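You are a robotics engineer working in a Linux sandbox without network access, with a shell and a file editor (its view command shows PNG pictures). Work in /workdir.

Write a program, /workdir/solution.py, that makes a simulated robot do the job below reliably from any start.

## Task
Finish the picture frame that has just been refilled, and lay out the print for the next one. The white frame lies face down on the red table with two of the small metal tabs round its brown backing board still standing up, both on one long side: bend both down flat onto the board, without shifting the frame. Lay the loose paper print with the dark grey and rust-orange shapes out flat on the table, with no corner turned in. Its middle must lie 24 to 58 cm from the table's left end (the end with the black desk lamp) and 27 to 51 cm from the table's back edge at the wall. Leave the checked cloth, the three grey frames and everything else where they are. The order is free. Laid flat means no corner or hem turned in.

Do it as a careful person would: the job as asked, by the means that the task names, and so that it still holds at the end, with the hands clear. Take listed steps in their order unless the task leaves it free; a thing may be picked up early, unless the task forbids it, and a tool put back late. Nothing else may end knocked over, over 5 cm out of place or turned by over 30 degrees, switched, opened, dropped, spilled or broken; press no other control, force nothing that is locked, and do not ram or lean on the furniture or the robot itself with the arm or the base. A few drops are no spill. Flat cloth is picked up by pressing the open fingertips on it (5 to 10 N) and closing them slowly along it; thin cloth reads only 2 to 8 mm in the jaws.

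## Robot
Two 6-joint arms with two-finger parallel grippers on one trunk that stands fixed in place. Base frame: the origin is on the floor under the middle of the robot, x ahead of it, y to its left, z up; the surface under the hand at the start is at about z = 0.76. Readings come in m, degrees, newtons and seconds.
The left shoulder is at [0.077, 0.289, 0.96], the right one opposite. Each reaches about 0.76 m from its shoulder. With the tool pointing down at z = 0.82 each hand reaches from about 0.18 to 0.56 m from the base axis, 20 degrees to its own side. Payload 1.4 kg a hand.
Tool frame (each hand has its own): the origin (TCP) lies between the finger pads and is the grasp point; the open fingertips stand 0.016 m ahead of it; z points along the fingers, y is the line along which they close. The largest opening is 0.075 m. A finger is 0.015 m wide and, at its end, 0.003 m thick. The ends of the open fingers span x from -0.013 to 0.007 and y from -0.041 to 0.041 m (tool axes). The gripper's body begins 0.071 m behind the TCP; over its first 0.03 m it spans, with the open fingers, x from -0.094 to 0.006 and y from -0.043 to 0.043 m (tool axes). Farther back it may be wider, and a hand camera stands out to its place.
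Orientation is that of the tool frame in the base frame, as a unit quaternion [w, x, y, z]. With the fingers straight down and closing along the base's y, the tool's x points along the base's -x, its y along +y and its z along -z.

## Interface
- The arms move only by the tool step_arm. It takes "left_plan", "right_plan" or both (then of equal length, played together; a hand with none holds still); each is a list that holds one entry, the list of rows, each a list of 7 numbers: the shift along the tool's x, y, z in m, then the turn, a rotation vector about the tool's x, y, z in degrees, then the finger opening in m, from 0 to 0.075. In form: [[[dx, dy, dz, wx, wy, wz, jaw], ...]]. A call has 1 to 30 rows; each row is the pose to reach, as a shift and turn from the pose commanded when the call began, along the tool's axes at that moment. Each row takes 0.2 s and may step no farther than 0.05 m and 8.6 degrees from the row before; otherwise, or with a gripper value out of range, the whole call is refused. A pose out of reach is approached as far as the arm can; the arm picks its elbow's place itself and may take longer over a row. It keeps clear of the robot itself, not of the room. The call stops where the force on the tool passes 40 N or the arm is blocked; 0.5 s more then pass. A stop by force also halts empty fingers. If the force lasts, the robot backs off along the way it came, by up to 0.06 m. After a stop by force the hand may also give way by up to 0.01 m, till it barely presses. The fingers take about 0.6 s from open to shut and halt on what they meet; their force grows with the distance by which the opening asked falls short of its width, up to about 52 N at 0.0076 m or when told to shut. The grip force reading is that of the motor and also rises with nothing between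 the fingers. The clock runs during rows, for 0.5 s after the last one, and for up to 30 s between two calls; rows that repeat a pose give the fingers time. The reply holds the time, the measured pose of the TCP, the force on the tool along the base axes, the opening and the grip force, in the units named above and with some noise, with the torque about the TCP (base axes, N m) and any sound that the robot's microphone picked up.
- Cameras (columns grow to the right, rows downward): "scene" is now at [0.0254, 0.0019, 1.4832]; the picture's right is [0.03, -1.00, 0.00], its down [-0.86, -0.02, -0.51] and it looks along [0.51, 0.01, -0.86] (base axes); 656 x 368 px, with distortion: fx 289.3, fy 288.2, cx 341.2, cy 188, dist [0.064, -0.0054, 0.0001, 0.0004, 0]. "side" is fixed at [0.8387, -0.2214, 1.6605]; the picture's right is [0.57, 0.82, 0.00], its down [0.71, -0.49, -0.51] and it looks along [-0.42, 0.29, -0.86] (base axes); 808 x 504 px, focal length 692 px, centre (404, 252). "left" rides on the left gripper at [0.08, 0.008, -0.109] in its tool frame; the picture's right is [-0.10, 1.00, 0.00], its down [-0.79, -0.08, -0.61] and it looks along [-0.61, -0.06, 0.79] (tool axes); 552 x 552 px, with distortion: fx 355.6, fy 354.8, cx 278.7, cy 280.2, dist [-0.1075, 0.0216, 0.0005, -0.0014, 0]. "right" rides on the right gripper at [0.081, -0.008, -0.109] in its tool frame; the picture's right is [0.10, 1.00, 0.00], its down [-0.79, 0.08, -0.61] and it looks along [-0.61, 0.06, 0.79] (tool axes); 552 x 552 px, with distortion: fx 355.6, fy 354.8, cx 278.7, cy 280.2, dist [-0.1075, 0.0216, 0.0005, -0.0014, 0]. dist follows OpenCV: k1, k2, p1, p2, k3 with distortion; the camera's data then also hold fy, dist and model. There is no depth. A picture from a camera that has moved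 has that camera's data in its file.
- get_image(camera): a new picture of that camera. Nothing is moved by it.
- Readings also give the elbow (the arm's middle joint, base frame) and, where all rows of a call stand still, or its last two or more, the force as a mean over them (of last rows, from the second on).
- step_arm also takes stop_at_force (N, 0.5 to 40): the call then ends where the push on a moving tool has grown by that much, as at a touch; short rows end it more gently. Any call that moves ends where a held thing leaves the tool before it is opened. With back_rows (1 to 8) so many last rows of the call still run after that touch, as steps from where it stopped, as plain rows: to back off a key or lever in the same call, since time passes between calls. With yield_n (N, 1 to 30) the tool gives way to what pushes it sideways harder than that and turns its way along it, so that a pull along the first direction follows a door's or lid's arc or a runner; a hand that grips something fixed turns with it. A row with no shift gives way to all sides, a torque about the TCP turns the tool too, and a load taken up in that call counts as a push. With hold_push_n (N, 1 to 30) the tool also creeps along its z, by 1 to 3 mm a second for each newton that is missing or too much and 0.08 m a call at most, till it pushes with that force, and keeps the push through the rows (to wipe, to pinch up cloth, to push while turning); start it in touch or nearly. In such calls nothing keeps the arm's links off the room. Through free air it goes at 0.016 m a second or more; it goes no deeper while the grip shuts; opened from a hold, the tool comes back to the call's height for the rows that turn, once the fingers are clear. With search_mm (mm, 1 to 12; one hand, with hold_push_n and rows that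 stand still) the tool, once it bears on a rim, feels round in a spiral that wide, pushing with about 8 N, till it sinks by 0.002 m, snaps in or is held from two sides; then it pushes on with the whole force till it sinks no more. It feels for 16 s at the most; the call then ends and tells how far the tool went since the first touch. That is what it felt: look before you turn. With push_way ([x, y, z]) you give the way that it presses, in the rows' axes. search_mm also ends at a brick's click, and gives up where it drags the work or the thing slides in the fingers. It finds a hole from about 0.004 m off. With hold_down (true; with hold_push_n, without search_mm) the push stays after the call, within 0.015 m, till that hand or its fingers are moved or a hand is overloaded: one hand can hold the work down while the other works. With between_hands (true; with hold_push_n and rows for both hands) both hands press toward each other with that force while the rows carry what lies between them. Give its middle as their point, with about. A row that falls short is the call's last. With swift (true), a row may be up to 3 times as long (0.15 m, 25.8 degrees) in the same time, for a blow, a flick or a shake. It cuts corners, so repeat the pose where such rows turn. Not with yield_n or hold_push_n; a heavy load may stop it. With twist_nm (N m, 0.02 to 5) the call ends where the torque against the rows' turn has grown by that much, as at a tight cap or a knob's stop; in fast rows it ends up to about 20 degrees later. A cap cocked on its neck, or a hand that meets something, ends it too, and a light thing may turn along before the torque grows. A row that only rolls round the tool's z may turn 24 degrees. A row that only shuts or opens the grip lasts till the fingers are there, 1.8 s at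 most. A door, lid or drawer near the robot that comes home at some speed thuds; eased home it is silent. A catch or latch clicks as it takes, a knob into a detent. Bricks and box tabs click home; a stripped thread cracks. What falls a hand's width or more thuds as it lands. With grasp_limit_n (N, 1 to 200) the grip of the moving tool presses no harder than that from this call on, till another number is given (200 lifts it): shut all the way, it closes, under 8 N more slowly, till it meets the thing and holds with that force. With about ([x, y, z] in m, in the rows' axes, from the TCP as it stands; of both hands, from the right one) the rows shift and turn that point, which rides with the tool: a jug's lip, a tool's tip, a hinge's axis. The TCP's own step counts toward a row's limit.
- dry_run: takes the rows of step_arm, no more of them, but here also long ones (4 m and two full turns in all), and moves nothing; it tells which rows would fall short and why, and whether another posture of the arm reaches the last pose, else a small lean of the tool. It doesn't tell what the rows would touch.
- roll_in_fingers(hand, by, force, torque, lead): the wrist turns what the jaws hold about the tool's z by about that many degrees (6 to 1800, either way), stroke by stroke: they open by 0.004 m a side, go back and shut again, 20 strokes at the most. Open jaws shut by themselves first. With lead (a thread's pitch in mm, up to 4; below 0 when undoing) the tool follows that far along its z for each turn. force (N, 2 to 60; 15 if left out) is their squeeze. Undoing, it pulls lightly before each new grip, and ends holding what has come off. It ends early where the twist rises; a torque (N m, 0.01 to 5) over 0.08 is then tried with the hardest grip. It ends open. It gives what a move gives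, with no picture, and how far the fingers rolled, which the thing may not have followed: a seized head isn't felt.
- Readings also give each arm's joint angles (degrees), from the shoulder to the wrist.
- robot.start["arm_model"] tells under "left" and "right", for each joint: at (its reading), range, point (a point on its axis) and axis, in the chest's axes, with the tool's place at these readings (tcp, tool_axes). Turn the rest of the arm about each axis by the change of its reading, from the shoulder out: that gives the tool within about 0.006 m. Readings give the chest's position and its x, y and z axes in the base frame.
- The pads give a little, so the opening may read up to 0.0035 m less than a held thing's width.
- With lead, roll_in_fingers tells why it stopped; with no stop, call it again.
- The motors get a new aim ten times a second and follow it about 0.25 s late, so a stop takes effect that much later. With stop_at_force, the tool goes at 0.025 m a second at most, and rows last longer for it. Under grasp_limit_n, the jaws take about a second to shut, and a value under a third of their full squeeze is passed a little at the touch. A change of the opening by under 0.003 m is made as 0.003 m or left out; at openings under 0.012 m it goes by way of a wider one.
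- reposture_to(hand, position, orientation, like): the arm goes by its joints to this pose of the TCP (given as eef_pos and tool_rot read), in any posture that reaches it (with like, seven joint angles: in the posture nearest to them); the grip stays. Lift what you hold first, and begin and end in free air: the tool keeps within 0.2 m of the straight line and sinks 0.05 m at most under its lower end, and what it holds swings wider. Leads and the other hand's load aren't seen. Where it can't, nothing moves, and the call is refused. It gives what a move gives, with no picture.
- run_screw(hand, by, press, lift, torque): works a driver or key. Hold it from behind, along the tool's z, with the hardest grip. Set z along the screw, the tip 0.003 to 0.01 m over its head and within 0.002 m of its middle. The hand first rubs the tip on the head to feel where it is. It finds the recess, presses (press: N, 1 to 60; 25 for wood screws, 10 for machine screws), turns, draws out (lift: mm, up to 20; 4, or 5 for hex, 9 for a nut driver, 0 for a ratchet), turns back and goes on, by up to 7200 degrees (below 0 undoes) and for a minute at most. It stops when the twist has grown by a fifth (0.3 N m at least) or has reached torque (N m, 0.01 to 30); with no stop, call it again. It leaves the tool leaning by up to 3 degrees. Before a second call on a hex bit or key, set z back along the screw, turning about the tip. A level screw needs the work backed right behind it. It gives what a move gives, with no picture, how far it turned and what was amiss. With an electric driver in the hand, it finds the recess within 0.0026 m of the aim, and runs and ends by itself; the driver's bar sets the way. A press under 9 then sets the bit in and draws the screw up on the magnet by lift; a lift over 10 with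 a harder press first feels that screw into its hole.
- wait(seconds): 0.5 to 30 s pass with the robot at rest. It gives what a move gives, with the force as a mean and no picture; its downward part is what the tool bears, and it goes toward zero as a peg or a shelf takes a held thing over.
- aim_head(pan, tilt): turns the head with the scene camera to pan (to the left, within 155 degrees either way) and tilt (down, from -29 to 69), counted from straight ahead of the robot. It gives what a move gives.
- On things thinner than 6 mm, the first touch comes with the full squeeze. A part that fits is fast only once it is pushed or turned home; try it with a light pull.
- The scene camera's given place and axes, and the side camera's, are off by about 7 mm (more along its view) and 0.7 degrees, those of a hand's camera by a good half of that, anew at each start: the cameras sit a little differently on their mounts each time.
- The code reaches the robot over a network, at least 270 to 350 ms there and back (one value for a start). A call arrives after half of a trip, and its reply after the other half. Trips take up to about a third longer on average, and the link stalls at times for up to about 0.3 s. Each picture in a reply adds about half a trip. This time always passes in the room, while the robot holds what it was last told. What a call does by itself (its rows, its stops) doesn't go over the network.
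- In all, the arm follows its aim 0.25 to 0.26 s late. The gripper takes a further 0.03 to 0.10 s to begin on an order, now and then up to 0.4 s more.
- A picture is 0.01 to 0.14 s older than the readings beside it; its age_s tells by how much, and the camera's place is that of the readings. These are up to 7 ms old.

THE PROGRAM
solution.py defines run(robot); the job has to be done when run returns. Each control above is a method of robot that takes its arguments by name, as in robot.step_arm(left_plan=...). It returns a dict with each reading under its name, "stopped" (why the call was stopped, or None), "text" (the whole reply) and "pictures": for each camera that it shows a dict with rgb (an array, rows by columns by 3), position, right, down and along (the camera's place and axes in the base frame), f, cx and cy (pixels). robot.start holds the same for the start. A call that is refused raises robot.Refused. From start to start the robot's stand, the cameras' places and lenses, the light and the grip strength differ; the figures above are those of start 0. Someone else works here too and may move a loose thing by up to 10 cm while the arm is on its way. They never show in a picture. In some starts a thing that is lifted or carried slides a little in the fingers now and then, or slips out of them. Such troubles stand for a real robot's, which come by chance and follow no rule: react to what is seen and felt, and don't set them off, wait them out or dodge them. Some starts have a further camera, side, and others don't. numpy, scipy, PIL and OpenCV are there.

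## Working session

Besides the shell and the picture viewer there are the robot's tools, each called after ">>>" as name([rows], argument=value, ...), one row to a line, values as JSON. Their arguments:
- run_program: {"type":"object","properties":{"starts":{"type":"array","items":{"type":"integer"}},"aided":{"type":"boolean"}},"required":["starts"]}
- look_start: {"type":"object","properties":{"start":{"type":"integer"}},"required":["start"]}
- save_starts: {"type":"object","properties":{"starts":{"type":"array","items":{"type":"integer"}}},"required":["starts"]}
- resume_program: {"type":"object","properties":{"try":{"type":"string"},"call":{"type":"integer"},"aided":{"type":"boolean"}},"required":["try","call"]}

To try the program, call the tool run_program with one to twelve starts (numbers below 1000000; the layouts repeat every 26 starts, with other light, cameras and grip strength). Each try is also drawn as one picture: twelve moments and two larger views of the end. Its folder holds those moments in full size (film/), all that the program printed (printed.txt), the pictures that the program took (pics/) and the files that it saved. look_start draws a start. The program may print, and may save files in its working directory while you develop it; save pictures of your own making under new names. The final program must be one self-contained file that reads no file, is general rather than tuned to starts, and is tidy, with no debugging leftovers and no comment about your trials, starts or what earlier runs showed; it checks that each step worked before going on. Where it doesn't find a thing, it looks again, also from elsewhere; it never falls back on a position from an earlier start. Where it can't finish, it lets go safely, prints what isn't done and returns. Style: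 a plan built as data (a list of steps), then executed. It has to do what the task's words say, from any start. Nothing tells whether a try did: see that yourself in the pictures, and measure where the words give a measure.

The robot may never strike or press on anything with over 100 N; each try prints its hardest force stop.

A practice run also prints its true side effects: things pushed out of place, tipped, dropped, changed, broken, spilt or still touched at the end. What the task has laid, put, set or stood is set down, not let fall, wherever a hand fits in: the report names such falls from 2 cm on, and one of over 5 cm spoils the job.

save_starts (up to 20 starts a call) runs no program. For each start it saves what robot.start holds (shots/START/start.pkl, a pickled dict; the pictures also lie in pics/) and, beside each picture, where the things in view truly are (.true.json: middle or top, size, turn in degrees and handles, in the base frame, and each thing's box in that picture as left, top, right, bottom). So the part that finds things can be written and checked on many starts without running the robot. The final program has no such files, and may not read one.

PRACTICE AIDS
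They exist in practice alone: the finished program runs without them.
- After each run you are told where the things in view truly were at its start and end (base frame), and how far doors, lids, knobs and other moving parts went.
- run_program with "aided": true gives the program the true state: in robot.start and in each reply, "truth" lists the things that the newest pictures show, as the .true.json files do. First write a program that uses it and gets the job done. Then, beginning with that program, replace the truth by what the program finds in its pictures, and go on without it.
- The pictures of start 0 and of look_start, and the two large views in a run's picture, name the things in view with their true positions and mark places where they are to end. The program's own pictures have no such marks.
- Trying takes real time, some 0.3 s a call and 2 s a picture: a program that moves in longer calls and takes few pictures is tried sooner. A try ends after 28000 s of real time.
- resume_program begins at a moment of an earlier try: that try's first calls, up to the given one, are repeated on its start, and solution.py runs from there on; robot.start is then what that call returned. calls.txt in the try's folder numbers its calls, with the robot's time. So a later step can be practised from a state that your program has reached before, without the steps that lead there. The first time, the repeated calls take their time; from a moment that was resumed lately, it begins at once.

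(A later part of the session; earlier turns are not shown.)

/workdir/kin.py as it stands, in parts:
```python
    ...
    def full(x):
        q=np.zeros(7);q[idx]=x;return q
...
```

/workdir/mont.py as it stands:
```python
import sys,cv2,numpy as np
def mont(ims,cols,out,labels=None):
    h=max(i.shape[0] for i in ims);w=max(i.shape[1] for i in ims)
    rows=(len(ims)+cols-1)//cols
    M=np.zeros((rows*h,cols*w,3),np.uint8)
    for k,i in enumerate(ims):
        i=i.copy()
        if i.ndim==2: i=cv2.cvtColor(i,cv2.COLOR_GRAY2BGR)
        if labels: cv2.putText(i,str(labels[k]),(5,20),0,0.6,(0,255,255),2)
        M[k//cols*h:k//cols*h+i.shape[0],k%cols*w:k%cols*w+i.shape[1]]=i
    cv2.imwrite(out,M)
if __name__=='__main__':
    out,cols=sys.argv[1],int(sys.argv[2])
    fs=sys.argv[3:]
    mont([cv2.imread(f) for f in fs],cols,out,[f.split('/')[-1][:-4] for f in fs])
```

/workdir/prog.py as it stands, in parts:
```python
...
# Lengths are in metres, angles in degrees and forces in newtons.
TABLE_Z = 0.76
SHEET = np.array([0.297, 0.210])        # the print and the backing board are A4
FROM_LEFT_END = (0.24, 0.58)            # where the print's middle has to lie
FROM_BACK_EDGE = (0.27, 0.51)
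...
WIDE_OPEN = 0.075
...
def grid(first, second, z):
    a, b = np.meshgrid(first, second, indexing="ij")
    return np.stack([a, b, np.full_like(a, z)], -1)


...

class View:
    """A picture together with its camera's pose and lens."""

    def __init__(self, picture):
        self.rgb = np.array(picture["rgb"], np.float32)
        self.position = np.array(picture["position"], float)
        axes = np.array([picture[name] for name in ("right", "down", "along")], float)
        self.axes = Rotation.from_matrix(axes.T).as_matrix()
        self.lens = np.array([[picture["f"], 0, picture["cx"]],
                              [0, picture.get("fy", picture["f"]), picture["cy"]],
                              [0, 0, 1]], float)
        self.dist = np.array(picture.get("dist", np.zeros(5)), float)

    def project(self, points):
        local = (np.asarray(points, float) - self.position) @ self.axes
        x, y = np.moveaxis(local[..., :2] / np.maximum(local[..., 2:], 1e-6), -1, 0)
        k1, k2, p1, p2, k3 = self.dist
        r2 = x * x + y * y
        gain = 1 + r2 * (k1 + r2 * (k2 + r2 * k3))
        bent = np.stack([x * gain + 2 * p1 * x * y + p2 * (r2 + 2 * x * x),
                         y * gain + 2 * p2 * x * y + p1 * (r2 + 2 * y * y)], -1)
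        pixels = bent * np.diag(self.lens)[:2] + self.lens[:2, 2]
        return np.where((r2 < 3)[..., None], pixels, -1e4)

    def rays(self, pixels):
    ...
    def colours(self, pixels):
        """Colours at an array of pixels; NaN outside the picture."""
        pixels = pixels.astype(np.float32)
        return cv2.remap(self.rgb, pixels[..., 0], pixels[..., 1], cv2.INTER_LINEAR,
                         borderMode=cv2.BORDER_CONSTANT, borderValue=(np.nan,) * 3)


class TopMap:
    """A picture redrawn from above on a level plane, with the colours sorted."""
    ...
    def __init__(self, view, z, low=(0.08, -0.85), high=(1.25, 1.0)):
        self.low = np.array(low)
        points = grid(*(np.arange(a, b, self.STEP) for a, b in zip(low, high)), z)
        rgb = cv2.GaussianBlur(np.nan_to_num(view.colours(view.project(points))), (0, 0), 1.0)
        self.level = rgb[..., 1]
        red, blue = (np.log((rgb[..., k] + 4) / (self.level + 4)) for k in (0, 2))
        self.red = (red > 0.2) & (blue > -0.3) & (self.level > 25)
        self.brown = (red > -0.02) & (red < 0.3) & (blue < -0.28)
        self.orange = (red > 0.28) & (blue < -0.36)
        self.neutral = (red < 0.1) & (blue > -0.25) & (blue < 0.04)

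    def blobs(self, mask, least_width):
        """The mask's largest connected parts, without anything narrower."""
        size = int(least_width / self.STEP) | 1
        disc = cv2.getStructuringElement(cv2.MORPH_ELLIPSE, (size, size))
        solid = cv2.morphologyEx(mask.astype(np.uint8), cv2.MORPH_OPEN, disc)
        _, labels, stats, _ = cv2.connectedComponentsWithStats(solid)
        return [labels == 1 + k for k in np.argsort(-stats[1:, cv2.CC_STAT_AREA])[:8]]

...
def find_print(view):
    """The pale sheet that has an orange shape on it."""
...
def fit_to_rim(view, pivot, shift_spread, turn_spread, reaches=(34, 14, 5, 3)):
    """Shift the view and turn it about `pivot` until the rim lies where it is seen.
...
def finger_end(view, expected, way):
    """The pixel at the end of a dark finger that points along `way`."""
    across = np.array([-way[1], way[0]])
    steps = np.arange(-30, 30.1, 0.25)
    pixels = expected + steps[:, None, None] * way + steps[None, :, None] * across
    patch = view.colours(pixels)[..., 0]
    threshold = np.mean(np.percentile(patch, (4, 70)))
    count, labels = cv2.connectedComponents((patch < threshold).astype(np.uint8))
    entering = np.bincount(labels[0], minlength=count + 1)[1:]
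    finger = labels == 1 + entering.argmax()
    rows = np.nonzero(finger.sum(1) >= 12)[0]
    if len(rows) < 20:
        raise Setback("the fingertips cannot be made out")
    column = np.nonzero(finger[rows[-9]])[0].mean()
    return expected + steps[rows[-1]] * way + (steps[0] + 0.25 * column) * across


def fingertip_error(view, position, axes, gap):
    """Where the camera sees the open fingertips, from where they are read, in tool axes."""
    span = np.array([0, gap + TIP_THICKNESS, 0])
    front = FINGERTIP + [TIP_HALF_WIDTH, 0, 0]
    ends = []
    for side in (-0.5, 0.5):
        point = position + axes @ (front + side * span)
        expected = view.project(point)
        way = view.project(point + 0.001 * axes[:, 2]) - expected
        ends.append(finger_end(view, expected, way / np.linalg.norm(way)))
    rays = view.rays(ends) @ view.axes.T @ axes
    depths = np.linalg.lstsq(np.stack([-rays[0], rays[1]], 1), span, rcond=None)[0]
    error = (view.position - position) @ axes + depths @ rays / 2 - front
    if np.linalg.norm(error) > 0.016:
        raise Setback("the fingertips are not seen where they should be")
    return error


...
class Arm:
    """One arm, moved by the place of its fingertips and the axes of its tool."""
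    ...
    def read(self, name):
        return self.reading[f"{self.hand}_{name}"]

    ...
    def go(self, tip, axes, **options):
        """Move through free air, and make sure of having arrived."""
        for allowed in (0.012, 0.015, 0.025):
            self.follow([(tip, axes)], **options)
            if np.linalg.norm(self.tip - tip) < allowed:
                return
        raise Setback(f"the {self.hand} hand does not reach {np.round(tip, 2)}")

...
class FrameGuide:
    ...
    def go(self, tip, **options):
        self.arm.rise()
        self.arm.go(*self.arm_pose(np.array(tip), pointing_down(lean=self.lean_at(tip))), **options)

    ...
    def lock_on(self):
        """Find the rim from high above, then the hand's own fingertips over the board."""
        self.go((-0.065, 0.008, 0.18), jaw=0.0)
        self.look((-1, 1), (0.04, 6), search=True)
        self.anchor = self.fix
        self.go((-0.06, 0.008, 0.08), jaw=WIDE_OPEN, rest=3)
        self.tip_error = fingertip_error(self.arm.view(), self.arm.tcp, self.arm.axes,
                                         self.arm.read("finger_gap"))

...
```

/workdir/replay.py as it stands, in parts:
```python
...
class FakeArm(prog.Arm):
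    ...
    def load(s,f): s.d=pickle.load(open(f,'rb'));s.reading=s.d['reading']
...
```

```bash
cd /workdir && grep -E "FIT|tip=|^[a-z]" runs/029_start105/log.txt | cut -c1-150 | head -50; cat > fv.py <<'E'
# show the stages of a saved rim fit
import sys,pickle,copy,cv2,numpy as np,prog
from mont import mont
view,a,k=pickle.load(open(sys.argv[1],'rb'))
ims=[];lab=[];re_=prog.rim_edges
def draw(v,px=None):
    im=np.ascontiguousarray(np.nan_to_num(v.rgb)[...,::-1].astype(np.uint8))
    for h in(prog.RIM_INNER,prog.RIM_OUTER):
        c=np.array([[1,1],[1,-1],[-1,-1],[-1,1],[1,1]])*h
        P=np.concatenate([np.linspace(c[i],c[i+1],120) for i in range(4)])
        for p in v.project(np.c_[P,np.zeros(len(P))]):
            if abs(p).max()<2000: cv2.circle(im,tuple(np.round(p).astype(int)),0,(0,255,0),-1)
    if px is not None:
        for p in px: cv2.circle(im,tuple(np.round(p).astype(int)),1,(255,0,255),-1)
    return im
def r2(v,reach):
    r=re_(v,reach);ims.append(draw(v,r[0]));lab.append(reach)
    print(reach,prog.Counter(tuple((x[:2]*1000).round().astype(int).tolist()) for x in r[1]));return r
prog.rim_edges=r2
r=prog.fit_to_rim(view,*a,**k);print(r[0]*1000,prog.Rotation.from_matrix(r[1]).as_rotvec(degrees=True),r[2])
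mont([ims[0],ims[1],draw(view)],3,'v/a.png',[lab[0],lab[1],'end'])
E
python fv.py runs/029_start105/fit05.pkl
```

```text
find_tabs (0,)
view_frame (0.07,)
       FIT 0 (1.2 -1.6 -0.6) [-0.6  0.2 -0.2] [(-1, 0), (0, -1), (0, 1), (1, 0)]
       FIT 1 (1.5 -6.7 -10.4) [ 1.4 -0.4  2.1] [(-1, 0), (0, -1), (0, 1), (1, 0)]
       tip=(-52.0 14.0 174.2) shift=(13.3 6.2 -10.4) turn=[ 1.4 -0.4  2.1] te=(0.0 0.0 0.0)
       FIT 2 (-0.2 -4.2 -0.4) [ 0.3  0.3 -0.1] [(0, -1), (0, 1), (1, 0)]
       tip=(65.5 1.3 74.8) shift=(13.1 2.0 -10.7) turn=[ 1.7 -0.1  2.1] te=(5.7 -5.5 -10.9)
view_frame (-0.07,)
       FIT 3 (0.5 4.9 -0.3) [-0.  -0.1  0.2] [(-1, 0), (0, -1), (0, 1)]
       tip=(-66.6 15.2 78.3) shift=(13.6 6.9 -11.1) turn=[ 1.6 -0.2  2.3] te=(5.7 -5.5 -10.9)
view_frame (np.float64(0.07500000000000008),)
       FIT 4 (-0.4 -5.1 0.4) [-0.1  0.2 -0.2] [(0, -1), (0, 1), (1, 0)]
       tip=(73.7 -1.3 84.0) shift=(13.2 1.7 -10.6) turn=[ 1.6 -0.   2.1] te=(5.7 -5.5 -10.9)
tip_tab (0, 0)
       FIT 5 (-0.1 0.6 -2.2) [ 0.  -0.   0.1] [(0, 1)]
view_frame (np.float64(0.07500000000000008),)
       FIT 6 (1.0 -2.4 -0.5) [-0.6  0.2  0.3] [(-1, 0), (0, -1), (0, 1), (1, 0)]
       FIT 7 (4.7 -7.8 -10.3) [ 1.3 -0.3  2.8] [(0, -1), (0, 1), (1, 0)]
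       tip=(-48.2 12.4 176.9) shift=(13.1 4.5 -10.3) turn=[ 1.3 -0.3  2.8] te=(0.0 0.0 0.0)
       FIT 8 (-0.3 -2.6 -0.4) [ 0.3  0.2 -0.1] [(0, -1), (0, 1), (1, 0)]
       tip=(70.8 2.0 77.6) shift=(12.9 1.8 -10.7) turn=[ 1.6 -0.1  2.7] te=(5.5 -5.8 -11.0)
tip_tab (0, 0)
       FIT 9 (0.7 0.4 -1.6) [-0.  -0.1  0.2] [(0, 1)]
view_frame (np.float64(0.07500000000000008),)
       FIT 10 (2.1 -1.7 -0.7) [-0.6  0.2 -0.2] [(-1, 0), (0, -1), (0, 1), (1, 0)]
       FIT 11 (3.2 -6.8 -10.4) [ 1.3 -0.3  2.1] [(0, -1), (0, 1), (1, 0)]
       tip=(-51.9 14.1 177.5) shift=(14.1 6.0 -10.4) turn=[ 1.3 -0.3  2.1] te=(0.0 0.0 0.0)
       FIT 12 (-0.2 -3.8 -0.1) [ 0.4  0.2 -0. ] [(0, -1), (0, 1), (1, 0)]
       tip=(73.0 1.5 79.1) shift=(13.9 2.2 -10.5) turn=[ 1.7 -0.1  2.1] te=(5.7 -5.4 -11.1)
tip_tab (0, 0)
       FIT 13 (0.9 1.4 -1.4) [-0.  -0.2  0.2] [(0, 1)]
view_frame (np.float64(0.07500000000000008),)
       FIT 14 (1.0 -2.4 -0.5) [-0.6  0.3  0.3] [(-1, 0), (0, -1), (0, 1), (1, 0)]
       FIT 15 (4.5 -7.8 -10.4) [ 1.3 -0.3  2.8] [(0, -1), (0, 1), (1, 0)]
       tip=(-48.3 12.8 174.4) shift=(12.9 4.4 -10.4) turn=[ 1.3 -0.3  2.8] te=(0.0 0.0 0.0)
       FIT 16 (0.2 -2.7 -0.2) [ 0.3  0.2 -0.1] [(0, -1), (0, 1), (1, 0)]
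       tip=(74.2 3.9 76.7) shift=(13.1 1.8 -10.6) turn=[ 1.6 -0.1  2.7] te=(5.7 -5.5 -11.3)
tip_tab (0, 0)
       FIT 17 (0.4 0.8 -1.9) [ 0.  -0.1  0.2] [(0, 1)]
clear_hands (0,)
34 Counter({(0, 106): 57, (0, 116): 54, (160, 0): 3, (150, 0): 1})
14 Counter({(0, 106): 56, (0, 116): 54, (160, 0): 3})
5 Counter({(0, 106): 56, (0, 116): 54, (160, 0): 2})
3 Counter({(0, 106): 57, (0, 116): 54, (160, 0): 2})
[-0.06861206  0.56324596 -2.18225318] [ 0.04423464 -0.0149648   0.13569941] {(np.float64(0.0), np.float64(1.0))}
```

View /workdir/v/a.png

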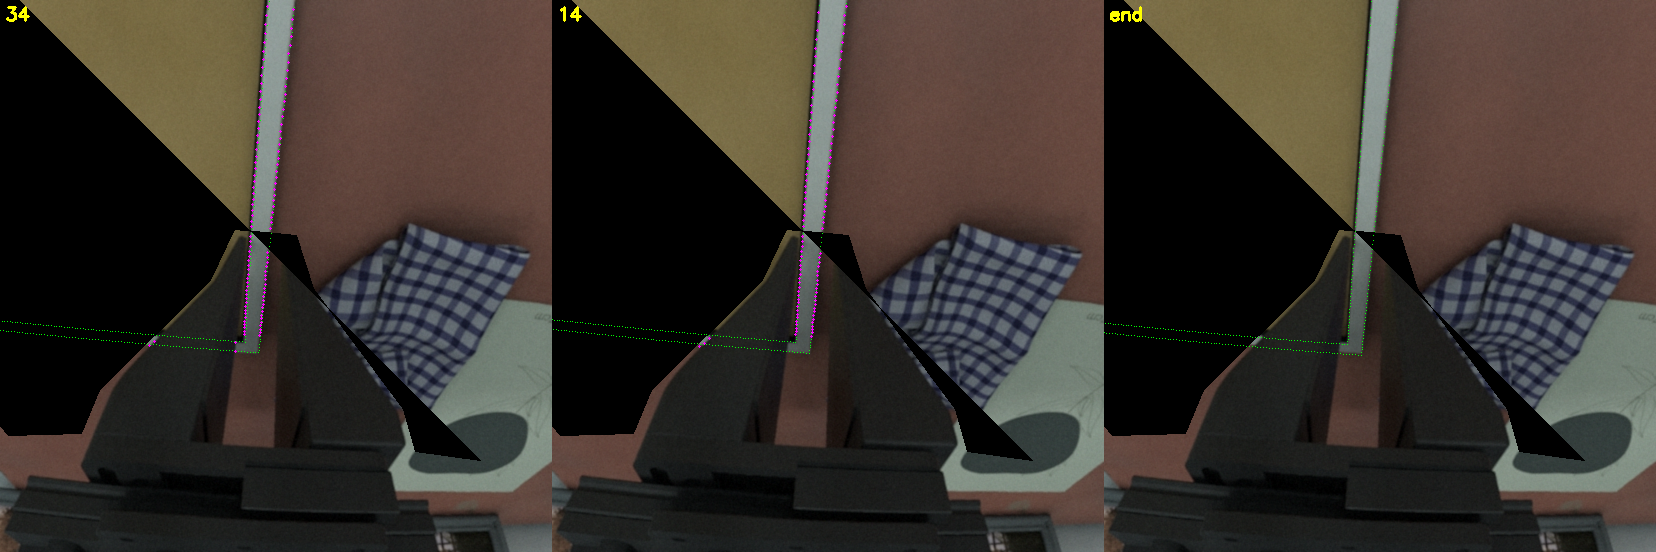

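```bash
cd /workdir && python - <<'E'
s=open('prog.py').read()
def rep(a,b):
    global s
    assert s.count(a)==1,(s.count(a),a)
    s=s.replace(a,b)
rep('''        local = (np.asarray(points, float) - self.position) @ self.axes
        x, y = np.moveaxis(local[..., :2] / np.maximum(local[..., 2:], 1e-6), -1, 0)
''','''        """Pixels of points in space; those far out of view land outside, on their own side."""
        local = (np.asarray(points, float) - self.position) @ self.axes
        depth = np.maximum(local[..., 2], np.linalg.norm(local[..., :2], axis=-1) / 1.7)
        x, y = local[..., 0] / depth, local[..., 1] / depth
''')
rep('''        pixels = bent * np.diag(self.lens)[:2] + self.lens[:2, 2]
        return np.where((r2 < 3)[..., None], pixels, -1e4)
''','''        return bent * np.diag(self.lens)[:2] + self.lens[:2, 2]
''')
open('prog.py','w').write(s)
E
python - <<'E'
import glob,re,json,cv2,numpy as np,pickle,prog
np.set_printoptions(precision=1,suppress=True,linewidth=200)
A=np.array([[0.10,1,0],[-0.79,0.08,-0.61],[-0.61,0.06,0.79]])
T={}
for f in sorted(glob.glob('runs/0*/log.txt')):
    for m in re.finditer(r'te=\((.*?)\)',open(f).read()):
        t=np.array(m[1].split(),float)
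        if t.any(): T[int(f.split('start')[1].split('/')[0])]=t
for k,t in sorted(T.items()): print(k,t,'cam',A@t,round(np.linalg.norm(t),1))
M=np.array([A@t for t in T.values()]);print(M.mean(0),M.std(0))
L=[]
for f in sorted(glob.glob('shots/*/start.pkl')):
    p=pickle.load(open(f,'rb'))['pictures']
    L.append([p[c]['f'] for c in('right','scene')]+[p['right']['dist'][0],p['scene']['dist'][0]])
print(np.array(L).min(0),np.array(L).max(0))
E
```

```text
0 [ 7.5 -0.7  3.6] cam [ 0.1 -8.2 -1.8] 8.3
1 [-0.4 -4.8  6.6] cam [-4.8 -4.1  5.2] 8.2
2 [ 2.8 -4.4  1.3] cam [-4.1 -3.4 -0.9] 5.4
3 [-9.   4.1  9.2] cam [ 3.2  1.8 13. ] 13.5
4 [ 2.7  2.1 -2.1] cam [ 2.4 -0.7 -3.2] 4.0
5 [1.7 0.6 1.6] cam [ 0.8 -2.3  0.3] 2.4
6 [ 0.7 -0.1  1.1] cam [-0.  -1.2  0.4] 1.3
7 [-3.5 -1.9  2.5] cam [-2.2  1.1  4. ] 4.7
8 [-7.5 -2.9  5.1] cam [-3.6  2.6  8.4] 9.5
9 [-4.9 -1.1  6. ] cam [-1.6  0.1  7.7] 7.8
10 [-5.3  1.3  6.3] cam [0.8 0.4 8.3] 8.3
11 [-1.8  1.4  1.6] cam [1.2 0.6 2.4] 2.8
12 [-2.2  2.3  2.3] cam [2.1 0.5 3.3] 3.9
13 [-4.5  0.2  2.8] cam [-0.2  1.9  5. ] 5.3
14 [-9.1  7.1 10. ] cam [ 6.2  1.7 13.9] 15.3
15 [-5.6  0.3  8.1] cam [-0.3 -0.5  9.8] 9.9
16 [ 2.1 -3.  -2.4] cam [-2.8 -0.4 -3.4] 4.4
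17 [-0.8  1.8 -1.1] cam [ 1.7  1.4 -0.3] 2.3
18 [ 1.   0.3 -1.8] cam [ 0.4  0.3 -2. ] 2.1
19 [ 1.7 -1.6 -5. ] cam [-1.4  1.6 -5.1] 5.5
20 [-2.1  2.1  1.7] cam [1.9 0.8 2.8] 3.4
21 [-7.3  0.6  6.5] cam [-0.1  1.9  9.6] 9.8
105 [  5.7  -5.5 -11.3] cam [ -4.9   1.9 -12.7] 13.8
[-0.2 -0.1  2.8] [2.7 2.4 6.2]
[355.6 224.8  -0.1   0.1] [355.6 306.   -0.1   0.1]
```

```bash
cd /workdir && python - <<'E'
s=open('prog.py').read()
def rep(a,b):
    global s
    assert s.count(a)==1,(s.count(a),a)
    s=s.replace(a,b)
rep("steps = np.arange(-30, 30.1, 0.25)","steps = np.arange(-36, 36.1, 0.25)")
rep("np.linalg.norm(error) > 0.016","np.linalg.norm(error) > 0.028")
rep("self.go((-0.06, 0.008, 0.08), jaw=WIDE_OPEN, rest=3)","self.go((-0.06, 0.004, 0.06), jaw=WIDE_OPEN, rest=3)")
open('prog.py','w').write(s)
E
ls shots | wc -l; ls shots/0 shots/0/pics; python - <<'E'
import json
t=json.load(open('/workdir/shots/0/pics/000_scene.true.json'))
t=t if isinstance(t,list) else t.get('things',t)
for x in t: print(str(x)[:260])
E
```

```text
26
shots/0:
pics
start.pkl

shots/0/pics:
000_left.json
000_left.png
000_left.true.json
000_right.json
000_right.png
000_right.true.json
000_scene.json
000_scene.png
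000_scene.true.json
000_side.json
000_side.png
000_side.true.json
{'name': 'rust abstract print', 'centre': [0.711, 0.019, 0.761], 'corners': [[0.864, 0.118, 0.761], [0.567, 0.131, 0.761], [0.557, -0.079, 0.761], [0.854, -0.092, 0.761]], 'top_z': 0.762, 'own_corners': [[0.567, 0.131, 0.761], [0.557, -0.079, 0.761], [0.854, -
{'name': 'near left table part', 'top': [0.615, 0.32, 0.76], 'size': [0.33, 0.236], 'yaw': -90.0}
{'name': 'white frame bottom tab', 'centre': [0.306, -0.34, 0.772], 'handles': [[0.311, -0.34, 0.772]], 'moves': 'turns', 'axis': [0.0, -1.0, 0.0], 'pivot': [0.299, -0.34, 0.772], 'now': -0.0, 'shut_open': [0.0, 92.0]}
{'name': 'white frame backing board', 'centre': [0.45, -0.34, 0.77], 'size': [0.21, 0.297, 0.003], 'yaw': -90.0, 'tilt': 0, 'foot_top_z': [0.769, 0.772], 'box': [419, 147, 516, 240]}
{'name': 'white frame pane', 'centre': [0.45, -0.34, 0.768], 'size': [0.211, 0.299, 0.002], 'yaw': -90.0, 'tilt': 0, 'foot_top_z': [0.767, 0.769]}
{'name': 'white picture frame', 'centre': [0.45, -0.34, 0.768], 'size': [0.232, 0.32, 0.016], 'yaw': -90.0, 'tilt': 0, 'foot_top_z': [0.76, 0.776], 'box': [415, 144, 523, 246]}
{'name': 'white frame lower right tab', 'centre': [0.375, -0.44, 0.772], 'handles': [[0.375, -0.435, 0.772]], 'moves': 'turns', 'axis': [1.0, 0.0, 0.0], 'pivot': [0.375, -0.447, 0.772], 'now': -0.0, 'shut_open': [0.0, 92.0]}
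{'name': 'white frame hanger ring', 'centre': [0.567, -0.34, 0.773], 'handles': [[0.572, -0.34, 0.773]], 'moves': 'turns', 'axis': [0.0, -1.0, 0.0], 'pivot': [0.56, -0.34, 0.773], 'now': -0.0, 'shut_open': [0.0, 165.0]}
{'name': 'right table drawer', 'centre': [0.447, -0.183, 0.671], 'handles': [[0.241, -0.183, 0.69]], 'moves': 'slides', 'axis': [-1.0, 0.0, 0.0], 'now': 0.0, 'shut_open': [0.0, 0.34], 'box': [332, 262, 467, 272]}
{'name': 'white frame upper right tab', 'centre': [0.525, -0.44, 0.772], 'handles': [[0.525, -0.435, 0.772]], 'moves': 'turns', 'axis': [1.0, 0.0, 0.0], 'pivot': [0.525, -0.447, 0.772], 'now': -0.0, 'shut_open': [0.0, 92.0]}
{'name': 'checked cloth', 'centre': [0.599, -0.132, 0.766], 'corners': [[0.681, -0.206, 0.763], [0.683, -0.078, 0.771], [0.515, -0.077, 0.769], [0.51, -0.151, 0.767]], 'top_z': 0.782, 'own_corners': [[0.664, -0.178, 0.765], [0.681, -0.206, 0.763], [0.686, -0.2
{'name': 'left table drawer', 'centre': [0.447, 0.39, 0.671], 'handles': [[0.241, 0.39, 0.69]], 'moves': 'slides', 'axis': [-1.0, 0.0, 0.0], 'now': 0.0, 'shut_open': [0.0, 0.34], 'box': [165, 259, 298, 269]}
```

>>> save_starts(starts=[1000,1001,1002,1003,1004,1005,1006,1007,1008,1009,1010,1011,1012,1013,1014,1015,1016,1017,1018,1019])

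```text
shots/1000: start.pkl, pics/000_scene.true.json, pics/000_right.true.json, pics/000_left.true.json, pics/000_side.true.json
shots/1001: start.pkl, pics/000_scene.true.json, pics/000_right.true.json, pics/000_left.true.json, pics/000_side.true.json
shots/1002: start.pkl, pics/000_scene.true.json, pics/000_right.true.json, pics/000_left.true.json, pics/000_side.true.json
shots/1003: start.pkl, pics/000_scene.true.json, pics/000_right.true.json, pics/000_left.true.json, pics/000_side.true.json
shots/1004: start.pkl, pics/000_scene.true.json, pics/000_right.true.json, pics/000_left.true.json, pics/000_side.true.json
shots/1005: start.pkl, pics/000_scene.true.json, pics/000_right.true.json, pics/000_left.true.json, pics/000_side.true.json
shots/1006: start.pkl, pics/000_scene.true.json, pics/000_right.true.json, pics/000_left.true.json, pics/000_side.true.json
shots/1007: start.pkl, pics/000_scene.true.json, pics/000_right.true.json, pics/000_left.true.json, pics/000_side.true.json
shots/1008: start.pkl, pics/000_scene.true.json, pics/000_right.true.json, pics/000_left.true.json, pics/000_side.true.json
shots/1009: start.pkl, pics/000_scene.true.json, pics/000_right.true.json, pics/000_left.true.json, pics/000_side.true.json
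shots/1010: start.pkl, pics/000_scene.true.json, pics/000_right.true.json, pics/000_left.true.json, pics/000_side.true.json
shots/1011: start.pkl, pics/000_scene.true.json, pics/000_right.true.json, pics/000_left.true.json, pics/000_side.true.json
shots/1012: start.pkl, pics/000_scene.true.json, pics/000_right.true.json, pics/000_left.true.json, pics/000_side.true.json
shots/1013: start.pkl, pics/000_scene.true.json, pics/000_right.true.json, pics/000_left.true.json, pics/000_side.true.json
shots/1014: start.pkl, pics/000_scene.true.json, pics/000_right.true.json, pics/000_left.true.json, pics/000_side.true.json
shots/1015: start.pkl, pics/000_scene.true.json, pics/000_right.true.json, pics/000_left.true.json, pics/000_side.true.json
shots/1016: start.pkl, pics/000_scene.true.json, pics/000_right.true.json, pics/000_left.true.json, pics/000_side.true.json
shots/1017: start.pkl, pics/000_scene.true.json, pics/000_right.true.json, pics/000_left.true.json, pics/000_side.true.json
shots/1018: start.pkl, pics/000_scene.true.json, pics/000_right.true.json, pics/000_left.true.json, pics/000_side.true.json
shots/1019: start.pkl, pics/000_scene.true.json, pics/000_right.true.json, pics/000_left.true.json, pics/000_side.true.json
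```

>>> save_starts(starts=[1020,1021,1022,1023,1024,1025,1026,1027,1028,1029,1030,1031,1032,1033,1034,1035,1036,1037,1038,1039])

```text
shots/1020: start.pkl, pics/000_scene.true.json, pics/000_right.true.json, pics/000_left.true.json, pics/000_side.true.json
shots/1021: start.pkl, pics/000_scene.true.json, pics/000_right.true.json, pics/000_left.true.json, pics/000_side.true.json
shots/1022: start.pkl, pics/000_scene.true.json, pics/000_right.true.json, pics/000_left.true.json, pics/000_side.true.json
shots/1023: start.pkl, pics/000_scene.true.json, pics/000_right.true.json, pics/000_left.true.json, pics/000_side.true.json
shots/1024: start.pkl, pics/000_scene.true.json, pics/000_right.true.json, pics/000_left.true.json, pics/000_side.true.json
shots/1025: start.pkl, pics/000_scene.true.json, pics/000_right.true.json, pics/000_left.true.json, pics/000_side.true.json
shots/1026: start.pkl, pics/000_scene.true.json, pics/000_right.true.json, pics/000_left.true.json, pics/000_side.true.json
shots/1027: start.pkl, pics/000_scene.true.json, pics/000_right.true.json, pics/000_left.true.json, pics/000_side.true.json
shots/1028: start.pkl, pics/000_scene.true.json, pics/000_right.true.json, pics/000_left.true.json, pics/000_side.true.json
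shots/1029: start.pkl, pics/000_scene.true.json, pics/000_right.true.json, pics/000_left.true.json, pics/000_side.true.json
shots/1030: start.pkl, pics/000_scene.true.json, pics/000_right.true.json, pics/000_left.true.json, pics/000_side.true.json
shots/1031: start.pkl, pics/000_scene.true.json, pics/000_right.true.json, pics/000_left.true.json, pics/000_side.true.json
shots/1032: start.pkl, pics/000_scene.true.json, pics/000_right.true.json, pics/000_left.true.json, pics/000_side.true.json
shots/1033: start.pkl, pics/000_scene.true.json, pics/000_right.true.json, pics/000_left.true.json, pics/000_side.true.json
shots/1034: start.pkl, pics/000_scene.true.json, pics/000_right.true.json, pics/000_left.true.json, pics/000_side.true.json
shots/1035: start.pkl, pics/000_scene.true.json, pics/000_right.true.json, pics/000_left.true.json, pics/000_side.true.json
shots/1036: start.pkl, pics/000_scene.true.json, pics/000_right.true.json, pics/000_left.true.json, pics/000_side.true.json
shots/1037: start.pkl, pics/000_scene.true.json, pics/000_right.true.json, pics/000_left.true.json, pics/000_side.true.json
shots/1038: start.pkl, pics/000_scene.true.json, pics/000_right.true.json, pics/000_left.true.json, pics/000_side.true.json
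shots/1039: start.pkl, pics/000_scene.true.json, pics/000_right.true.json, pics/000_left.true.json, pics/000_side.true.json
```

>>> save_starts(starts=[1040,1041,1042,1043,1044,1045,1046,1047,1048,1049,1050,1051,1052,1053,1054,1055,1056,1057,1058,1059])

```text
shots/1040: start.pkl, pics/000_scene.true.json, pics/000_right.true.json, pics/000_left.true.json, pics/000_side.true.json
shots/1041: start.pkl, pics/000_scene.true.json, pics/000_right.true.json, pics/000_left.true.json, pics/000_side.true.json
shots/1042: start.pkl, pics/000_scene.true.json, pics/000_right.true.json, pics/000_left.true.json, pics/000_side.true.json
shots/1043: start.pkl, pics/000_scene.true.json, pics/000_right.true.json, pics/000_left.true.json, pics/000_side.true.json
shots/1044: start.pkl, pics/000_scene.true.json, pics/000_right.true.json, pics/000_left.true.json, pics/000_side.true.json
shots/1045: start.pkl, pics/000_scene.true.json, pics/000_right.true.json, pics/000_left.true.json, pics/000_side.true.json
shots/1046: start.pkl, pics/000_scene.true.json, pics/000_right.true.json, pics/000_left.true.json, pics/000_side.true.json
shots/1047: start.pkl, pics/000_scene.true.json, pics/000_right.true.json, pics/000_left.true.json, pics/000_side.true.json
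shots/1048: start.pkl, pics/000_scene.true.json, pics/000_right.true.json, pics/000_left.true.json, pics/000_side.true.json
shots/1049: start.pkl, pics/000_scene.true.json, pics/000_right.true.json, pics/000_left.true.json, pics/000_side.true.json
shots/1050: start.pkl, pics/000_scene.true.json, pics/000_right.true.json, pics/000_left.true.json, pics/000_side.true.json
shots/1051: start.pkl, pics/000_scene.true.json, pics/000_right.true.json, pics/000_left.true.json, pics/000_side.true.json
shots/1052: start.pkl, pics/000_scene.true.json, pics/000_right.true.json, pics/000_left.true.json, pics/000_side.true.json
shots/1053: start.pkl, pics/000_scene.true.json, pics/000_right.true.json, pics/000_left.true.json, pics/000_side.true.json
shots/1054: start.pkl, pics/000_scene.true.json, pics/000_right.true.json, pics/000_left.true.json, pics/000_side.true.json
shots/1055: start.pkl, pics/000_scene.true.json, pics/000_right.true.json, pics/000_left.true.json, pics/000_side.true.json
shots/1056: start.pkl, pics/000_scene.true.json, pics/000_right.true.json, pics/000_left.true.json, pics/000_side.true.json
shots/1057: start.pkl, pics/000_scene.true.json, pics/000_right.true.json, pics/000_left.true.json, pics/000_side.true.json
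shots/1058: start.pkl, pics/000_scene.true.json, pics/000_right.true.json, pics/000_left.true.json, pics/000_side.true.json
shots/1059: start.pkl, pics/000_scene.true.json, pics/000_right.true.json, pics/000_left.true.json, pics/000_side.true.json
```

>>> save_starts(starts=[1060,1061,1062,1063,1064,1065,1066,1067,1068,1069,1070,1071,1072,1073,1074,1075,1076,1077,1078,1079])

```text
shots/1060: start.pkl, pics/000_scene.true.json, pics/000_right.true.json, pics/000_left.true.json, pics/000_side.true.json
shots/1061: start.pkl, pics/000_scene.true.json, pics/000_right.true.json, pics/000_left.true.json, pics/000_side.true.json
shots/1062: start.pkl, pics/000_scene.true.json, pics/000_right.true.json, pics/000_left.true.json, pics/000_side.true.json
shots/1063: start.pkl, pics/000_scene.true.json, pics/000_right.true.json, pics/000_left.true.json, pics/000_side.true.json
shots/1064: start.pkl, pics/000_scene.true.json, pics/000_right.true.json, pics/000_left.true.json, pics/000_side.true.json
shots/1065: start.pkl, pics/000_scene.true.json, pics/000_right.true.json, pics/000_left.true.json, pics/000_side.true.json
shots/1066: start.pkl, pics/000_scene.true.json, pics/000_right.true.json, pics/000_left.true.json, pics/000_side.true.json
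shots/1067: start.pkl, pics/000_scene.true.json, pics/000_right.true.json, pics/000_left.true.json, pics/000_side.true.json
shots/1068: start.pkl, pics/000_scene.true.json, pics/000_right.true.json, pics/000_left.true.json, pics/000_side.true.json
shots/1069: start.pkl, pics/000_scene.true.json, pics/000_right.true.json, pics/000_left.true.json, pics/000_side.true.json
shots/1070: start.pkl, pics/000_scene.true.json, pics/000_right.true.json, pics/000_left.true.json, pics/000_side.true.json
shots/1071: start.pkl, pics/000_scene.true.json, pics/000_right.true.json, pics/000_left.true.json, pics/000_side.true.json
shots/1072: start.pkl, pics/000_scene.true.json, pics/000_right.true.json, pics/000_left.true.json, pics/000_side.true.json
shots/1073: start.pkl, pics/000_scene.true.json, pics/000_right.true.json, pics/000_left.true.json, pics/000_side.true.json
shots/1074: start.pkl, pics/000_scene.true.json, pics/000_right.true.json, pics/000_left.true.json, pics/000_side.true.json
shots/1075: start.pkl, pics/000_scene.true.json, pics/000_right.true.json, pics/000_left.true.json, pics/000_side.true.json
shots/1076: start.pkl, pics/000_scene.true.json, pics/000_right.true.json, pics/000_left.true.json, pics/000_side.true.json
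shots/1077: start.pkl, pics/000_scene.true.json, pics/000_right.true.json, pics/000_left.true.json, pics/000_side.true.json
shots/1078: start.pkl, pics/000_scene.true.json, pics/000_right.true.json, pics/000_left.true.json, pics/000_side.true.json
shots/1079: start.pkl, pics/000_scene.true.json, pics/000_right.true.json, pics/000_left.true.json, pics/000_side.true.json
```

```bash
cd /workdir && cat > cs.py <<'E'
# colour margins over the saved starts, head and right-hand camera
import glob,pickle,json,numpy as np,prog,cv2
np.set_printoptions(precision=2,suppress=True,linewidth=200)
def feats(rgb):
    return np.c_[np.log((rgb[:,0]+4)/(rgb[:,1]+4)),np.log((rgb[:,2]+4)/(rgb[:,1]+4)),rgb[:,1]]
R={}
for d in sorted(glob.glob('shots/*'),key=lambda s:int(s[6:])):
    s=int(d[6:]);st=pickle.load(open(d+'/start.pkl','rb'))
    T={}
    for f in glob.glob(d+'/pics/*.true.json'):
        t=json.load(open(f));t=t if isinstance(t,list) else t['things']
        T.update({x['name']:x for x in t})
    fr=np.array(T['white picture frame']['centre'][:2]);pr=np.array(T['rust abstract print']['centre'][:2])
    for cam in('scene','right'):
        v=prog.View(st['pictures'][cam]);v.rgb=cv2.GaussianBlur(v.rgb,(0,0),0.8)
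        def samp(c,h,z):
            P=prog.grid(np.arange(c[0]-h[0],c[0]+h[0],.003),np.arange(c[1]-h[1],c[1]+h[1],.003),z)
            x=v.colours(v.project(P)).reshape(-1,3);return feats(x[~np.isnan(x).any(1)])
        b=samp(fr,(0.13,0.08),0.772);b=b[(b[:,1]<-0.2)&(b[:,2]>35)]
        t=samp(fr+[0.0,0.33],(0.1,0.1),0.76);t=t[(t[:,0]>0.12)&(t[:,2]>20)]
        o={'board':b,'table':t}
        if cam=='scene':
            p=samp(pr,(0.13,0.09),0.76)
            o['paper']=p[(p[:,2]>1.2*np.median(t[:,2]))&(p[:,0]<0.15)];o['orange']=p[(p[:,0]>0.2)&(p[:,1]<-0.3)]
        for k,x in o.items():
            if len(x)>40: R.setdefault((cam,k),{})[s]=np.median(x,0)
for k,r in R.items():
    M=np.array(list(r.values()));S=np.array(list(r))
    print(k,len(M),'min',M.min(0),S[M.argmin(0)],'max',M.max(0),S[M.argmax(0)],'sd',M.std(0))
q={s:R['scene','paper'][s][2]/R['scene','table'][s][2] for s in R['scene','paper']};print('paper/table',sorted((round(v,2),s) for s,v in q.items())[:5])
pickle.dump(R,open('cs.pkl','wb'))
E
python cs.py
```

```text
('scene', 'board') 106 min [ 0.08 -0.5  77.61] [1033 1002 1022] max [  0.23  -0.38 128.31] [1002   20 1015] sd [ 0.03  0.02 10.49]
('scene', 'table') 106 min [ 0.28 -0.19 53.45] [1033 1002 1066] max [ 0.43 -0.07 97.48] [1002   20 1015] sd [0.03 0.02 9.04]
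('scene', 'paper') 106 min [ -0.14  -0.14 101.05] [  20 1002 1022] max [  0.02   0.   188.41] [1002 1027 1076] sd [ 0.03  0.03 15.71]
('scene', 'orange') 43 min [ 0.29 -0.57 45.96] [1078   18 1078] max [ 0.49 -0.37 65.54] [  18 1078   23] sd [0.04 0.04 5.62]
('right', 'board') 106 min [ 0.05 -0.57 90.83] [1059 1015 1017] max [  0.35  -0.37 147.45] [1015 1023   20] sd [0.03 0.03 8.92]
('right', 'table') 106 min [ 0.25 -0.26 64.34] [1059 1015 1017] max [ 0.55 -0.07 98.17] [1015 1023   20] sd [0.03 0.03 7.47]
paper/table [(np.float32(1.62), 1021), (np.float32(1.64), 1031), (np.float32(1.65), 1047), (np.float32(1.68), 1067), (np.float32(1.69), 4)]
```

```bash
cd /workdir; python - <<'E'
import pickle,numpy as np
np.set_printoptions(precision=2,suppress=True,linewidth=200)
R=pickle.load(open('cs.pkl','rb'))
for cam in('scene','right'):
    T=np.array(list(R[cam,'table'].values()));print(cam,'table mean',T.mean(0),'sum',(T[:,0]+T[:,1]).min(),(T[:,0]+T[:,1]).max(),'diff',(T[:,0]-T[:,1]).min())
for (cam,k),r in R.items():
    if k=='table': continue
    M=np.array([r[s][:2]-R[cam,'table'][s][:2] for s in r]);S=np.array(list(r))
    print(cam,k,'mean',M.mean(0),'min',M.min(0),S[M.argmin(0)],'max',M.max(0),S[M.argmax(0)],'sd',M.std(0))
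print({s:v.round(2).tolist()[:2] for s,v in R['scene','orange'].items()})
E
cat > sv.py <<'E'
# finders on every parked head view taken so far
import glob,pickle,json,cv2,numpy as np,prog
def head_views():
    seen=set()
    for f in sorted(glob.glob('runs/0*/p0[01]_scene.pkl'))[::-1]:
        s=f.split('start')[1].split('/')[0]
        if s in seen or 'p01' in f: continue
        seen.add(s);yield s,pickle.load(open(f,'rb'))['pictures']['scene']
    for f in sorted(glob.glob('runs/0[2-9]*/pics/005_scene.json')):
        s=f.split('start')[1].split('/')[0]
        if s in seen or int(s)<100: continue
        seen.add(s);p=json.load(open(f));p['rgb']=cv2.imread(f[:-4]+'png')[...,::-1];yield s,p
if __name__=='__main__':
    M=[]
    for s,p in head_views():
        v=prog.View(p);top=prog.TopMap(v,prog.TABLE_Z);sh=prog.find_print(v)
        rgb=cv2.GaussianBlur(np.nan_to_num(v.colours(v.project(prog.grid(np.arange(.08,1.25,.0025),np.arange(-.85,1,.0025),.76)))),(0,0),1)
        f=np.stack([np.log((rgb[...,k]+4)/(rgb[...,1]+4)) for k in(0,2)],-1)
        t=np.median(f[top.red],0);M.append(np.r_[t,np.median(f[top.orange&sh.mask],0)-t,np.median(f[top.neutral&sh.mask],0)-t,np.median(f[top.blobs(top.brown,.02)[0]],0)-t])
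    M=np.array(M);np.set_printoptions(precision=2,suppress=True);print(len(M),'table, orange, paper, board');print(M.mean(0),M.min(0),M.max(0),sep='\n')
E
python sv.py
```

```text
scene table mean [ 0.33 -0.13 72.41] sum 0.16345572 0.25530577 diff 0.34935626
right table mean [ 0.33 -0.13 79.67] sum 0.16017531 0.28870875 diff 0.32341394
scene board mean [-0.2  -0.31] min [-0.21 -0.32] [1023 1022] max [-0.19 -0.3 ] [1040 1000] sd [0. 0.]
scene paper mean [-0.41  0.04] min [-0.43  0.03] [1053 1019] max [-0.38  0.12] [1040 1076] sd [0.01 0.02]
scene orange mean [ 0.02 -0.32] min [-0.03 -0.39] [ 0 18] max [ 0.06 -0.26] [1012 1078] sd [0.02 0.03]
right board mean [-0.2  -0.31] min [-0.21 -0.32] [1035   12] max [-0.19 -0.3 ] [ 8 20] sd [0. 0.]
{0: [0.3100000023841858, -0.4000000059604645], 2: [0.3700000047683716, -0.46000000834465027], 5: [0.3799999952316284, -0.46000000834465027], 6: [0.3700000047683716, -0.44999998807907104], 8: [0.3700000047683716, -0.4699999988079071], 9: [0.38999998569488525, -0.46000000834465027], 12: [0.4300000071525574, -0.4699999988079071], 16: [0.33000001311302185, -0.41999998688697815], 18: [0.49000000953674316, -0.5699999928474426], 23: [0.33000001311302185, -0.4300000071525574], 25: [0.3400000035762787, -0.41999998688697815], 1000: [0.28999999165534973, -0.4000000059604645], 1006: [0.38999998569488525, -0.4699999988079071], 1008: [0.36000001430511475, -0.44999998807907104], 1010: [0.36000001430511475, -0.4699999988079071], 1012: [0.38999998569488525, -0.49000000953674316], 1013: [0.3100000023841858, -0.4099999964237213], 1016: [0.3700000047683716, -0.4399999976158142], 1017: [0.3700000047683716, -0.47999998927116394], 1019: [0.3400000035762787, -0.4099999964237213], 1023: [0.3700000047683716, -0.5], 1025: [0.3700000047683716, -0.46000000834465027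], 1026: [0.3499999940395355, -0.49000000953674316], 1028: [0.3799999952316284, -0.49000000953674316], 1029: [0.3400000035762787, -0.46000000834465027], 1030: [0.3700000047683716, -0.49000000953674316], 1035: [0.33000001311302185, -0.4300000071525574], 1037: [0.4099999964237213, -0.4699999988079071], 1038: [0.3499999940395355, -0.41999998688697815], 1039: [0.36000001430511475, -0.4099999964237213], 1046: [0.3199999928474426, -0.41999998688697815], 1052: [0.4099999964237213, -0.5299999713897705], 1056: [0.3700000047683716, -0.46000000834465027], 1058: [0.3499999940395355, -0.4399999976158142], 1060: [0.3400000035762787, -0.46000000834465027], 1061: [0.3199999928474426, -0.41999998688697815], 1063: [0.3100000023841858, -0.4099999964237213], 1064: [0.3700000047683716, -0.46000000834465027], 1068: [0.36000001430511475, -0.5], 1071: [0.3400000035762787, -0.4399999976158142], 1074: [0.3400000035762787, -0.46000000834465027], 1075: [0.3400000035762787, -0.49000000953674316], 1078: [0.28999999165534973, -0.3700000047683716]}
32 table, orange, paper, board
[ 0.34 -0.13  0.07 -0.4  -0.41  0.05 -0.2  -0.3 ]
[ 0.28 -0.18  0.06 -0.42 -0.42  0.04 -0.21 -0.31]
[ 0.43 -0.08  0.07 -0.39 -0.4   0.05 -0.2  -0.3 ]
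```

```bash
cd /workdir && python - <<'E'
s=open('prog.py').read()
def rep(a,b):
    global s
    assert s.count(a)==1,(s.count(a),a)
    s=s.replace(a,b)
rep('''TABLE_Z = 0.76
''','''TABLE_Z = 0.76
TABLE_TINT = (0.34, -0.13)              # logarithms of its red and its blue over its green
''')
rep('''class View:
''','''def tints(rgb):
    """How much redder and how much bluer than green each pixel is."""
    return (np.log((rgb[..., k] + 4) / (rgb[..., 1] + 4)) for k in (0, 2))


def without_cast(rgb):
    """The picture with its colours scaled so that the table has its own tint."""
    smooth = cv2.GaussianBlur(rgb, (0, 0), 1.5)
    red, blue = tints(smooth)
    table = (red + blue > 0.08) & (red - blue > 0.2) & (smooth[..., 1] > 35)
    if table.mean() < 0.02:
        return rgb
    casts = [np.median(red[table]) - TABLE_TINT[0], 0, np.median(blue[table]) - TABLE_TINT[1]]
    return rgb / np.exp(casts, dtype=np.float32)


class View:
''')
rep('''self.rgb = np.array(picture["rgb"], np.float32)''','''self.rgb = without_cast(np.array(picture["rgb"], np.float32))''')
rep('''        red, blue = (np.log((rgb[..., k] + 4) / (self.level + 4)) for k in (0, 2))
''','''        red, blue = tints(rgb)
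''')
open('prog.py','w').write(s)
E
python cs.py; python sv.py; python - <<'E'
import glob,pickle,numpy as np,cv2,prog
np.set_printoptions(precision=3,suppress=True)
# cast estimate should be the same in every right-hand picture of a run
for d in sorted(glob.glob('runs/02[35]*')):
    G=[];F=[]
    for f in sorted(glob.glob(d+'/p*_right.pkl')):
        rgb=np.array(pickle.load(open(f,'rb'))['pictures']['right']['rgb'],np.float32)
        o=prog.without_cast(rgb);G.append(np.log(o.mean((0,1))/rgb.mean((0,1)))[[0,2]]);assert o.dtype==np.float32
    G=np.array(G);print(d,len(G),G.mean(0),'spread',np.ptp(G,axis=0))
E
```

```text
('scene', 'board') 106 min [ 0.13 -0.44 77.6 ] [1072 1002 1072] max [  0.15  -0.42 128.32] [  12 1014 1015] sd [ 0.    0.   10.49]
('scene', 'table') 106 min [ 0.33 -0.13 53.37] [1073   18 1066] max [ 0.35 -0.12 97.49] [  18 1072 1015] sd [0.   0.   9.03]
('scene', 'paper') 106 min [ -0.09  -0.09 101.05] [1053 1030 1022] max [ -0.05  -0.   188.41] [1076 1040 1076] sd [ 0.01  0.02 15.71]
('scene', 'orange') 44 min [ 0.31 -0.53 46.13] [1049   18 1078] max [ 0.41 -0.37 65.43] [  18 1078   23] sd [0.03 0.04 5.59]
('right', 'board') 106 min [ 0.13 -0.45 90.83] [1035 1015 1017] max [  0.15  -0.43 147.45] [14 20 20] sd [0.   0.   8.92]
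('right', 'table') 106 min [ 0.34 -0.14 64.33] [  12 1015 1017] max [ 0.36 -0.13 98.17] [1023 1000   20] sd [0.   0.   7.46]
paper/table [(np.float32(1.62), 1021), (np.float32(1.64), 1031), (np.float32(1.65), 1047), (np.float32(1.68), 1067), (np.float32(1.69), 4)]
32 table, orange, paper, board
[ 0.34 -0.13  0.06 -0.4  -0.41  0.05 -0.2  -0.3 ]
[ 0.34 -0.14  0.06 -0.42 -0.42  0.04 -0.21 -0.31]
[ 0.35 -0.13  0.07 -0.39 -0.4   0.05 -0.2  -0.29]
runs/023_start14 25 [-0.001  0.013] spread [0.033 0.013]
runs/023_start15 25 [0.003 0.006] spread [0.022 0.01 ]
runs/023_start16 29 [ 0.01  -0.013] spread [0.035 0.012]
runs/023_start17 24 [0.023 0.009] spread [0.024 0.011]
runs/023_start18 23 [0.013 0.001] spread [0.037 0.012]
runs/023_start9 23 [ 0.015 -0.012] spread [0.028 0.012]
runs/025_start10 25 [ 0.027 -0.004] spread [0.023 0.01 ]
runs/025_start17 23 [0.021 0.01 ] spread [0.025 0.011]
runs/025_start19 26 [ 0.043 -0.04 ] spread [0.035 0.012]
runs/025_start7 23 [ 0.012 -0.012] spread [0.02 0.01]
```

```bash
cd /workdir && cp prog.py prog_v5.py && python - <<'E'
import glob,pickle,numpy as np,cv2,prog,warnings
warnings.simplefilter('ignore')
np.set_printoptions(precision=1,suppress=True,linewidth=200)
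A=np.array([[0.10,1,0],[-0.79,0.08,-0.61],[-0.61,0.06,0.79]])
class Rb: pass
o=[];bad=[]
for d in sorted(glob.glob('shots/1???')):
    s=int(d[6:]);st=pickle.load(open(d+'/start.pkl','rb'));r=Rb();r.start=st
    arm=prog.Arm(r,'right');v=prog.View(st['pictures']['right'])
    g=np.array(st['pictures']['right']['rgb'],np.float32)[...,1]
    hp=g-cv2.GaussianBlur(g,(0,0),2);noise=np.median(abs(hp))*1.48
    sharp=np.percentile(np.hypot(cv2.Sobel(g,-1,1,0),cv2.Sobel(g,-1,0,1)),99.7)/np.percentile(np.hypot(*[cv2.Sobel(cv2.GaussianBlur(g,(0,0),2),-1,a,b) for a,b in((1,0),(0,1))]),99.7)
    try: te=A@prog.fingertip_error(v,arm.tcp,arm.axes,arm.read('finger_gap'))*1000
    except prog.Setback as e: te=np.full(3,np.nan);bad.append(s)
    o.append([s,*te,noise,sharp,st['pictures']['scene']['f'],np.median(g)])
o=np.array(o);print('no te',bad)
for k,n in enumerate(['te right','te down','te along','noise','sharp','head f','level'],1):
    x=o[~np.isnan(o[:,k])];i=np.argsort(x[:,k]);print(n,[(int(x[j,0]),round(float(x[j,k]),1)) for j in [*i[:3],*i[-3:]]])
E
cat > solution.py <<'E'
import sys
sys.path.insert(0,'/workdir')
import devwrap
def run(robot): devwrap.run(robot)
E
```

```text
no te [1001, 1003, 1004, 1015, 1019, 1021, 1024, 1025, 1028, 1029, 1039, 1041, 1045, 1047, 1050, 1053, 1055, 1057, 1070, 1073, 1076]
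te right [(1048, -11.0), (1005, -9.7), (1056, -8.4), (1010, 4.7), (1075, 5.0), (1071, 5.3)]
te down [(1062, -6.2), (1079, -5.1), (1038, -4.6), (1030, 3.3), (1069, 3.7), (1054, 4.3)]
te along [(1061, -9.2), (1079, -8.7), (1000, -7.7), (1005, 21.5), (1048, 22.2), (1011, 26.7)]
noise [(1032, 1.0), (1021, 1.1), (1067, 1.1), (1059, 3.1), (1011, 3.1), (1060, 3.1)]
sharp [(1022, 1.9), (1020, 2.0), (1070, 2.0), (1036, 3.0), (1043, 3.0), (1025, 3.1)]
head f [(1034, 216.6), (1004, 217.7), (1023, 218.0), (1063, 304.0), (1022, 305.6), (1024, 306.4)]
level [(1005, 66.0), (1017, 67.0), (1015, 69.0), (1008, 90.0), (1023, 96.0), (1030, 100.0)]
```

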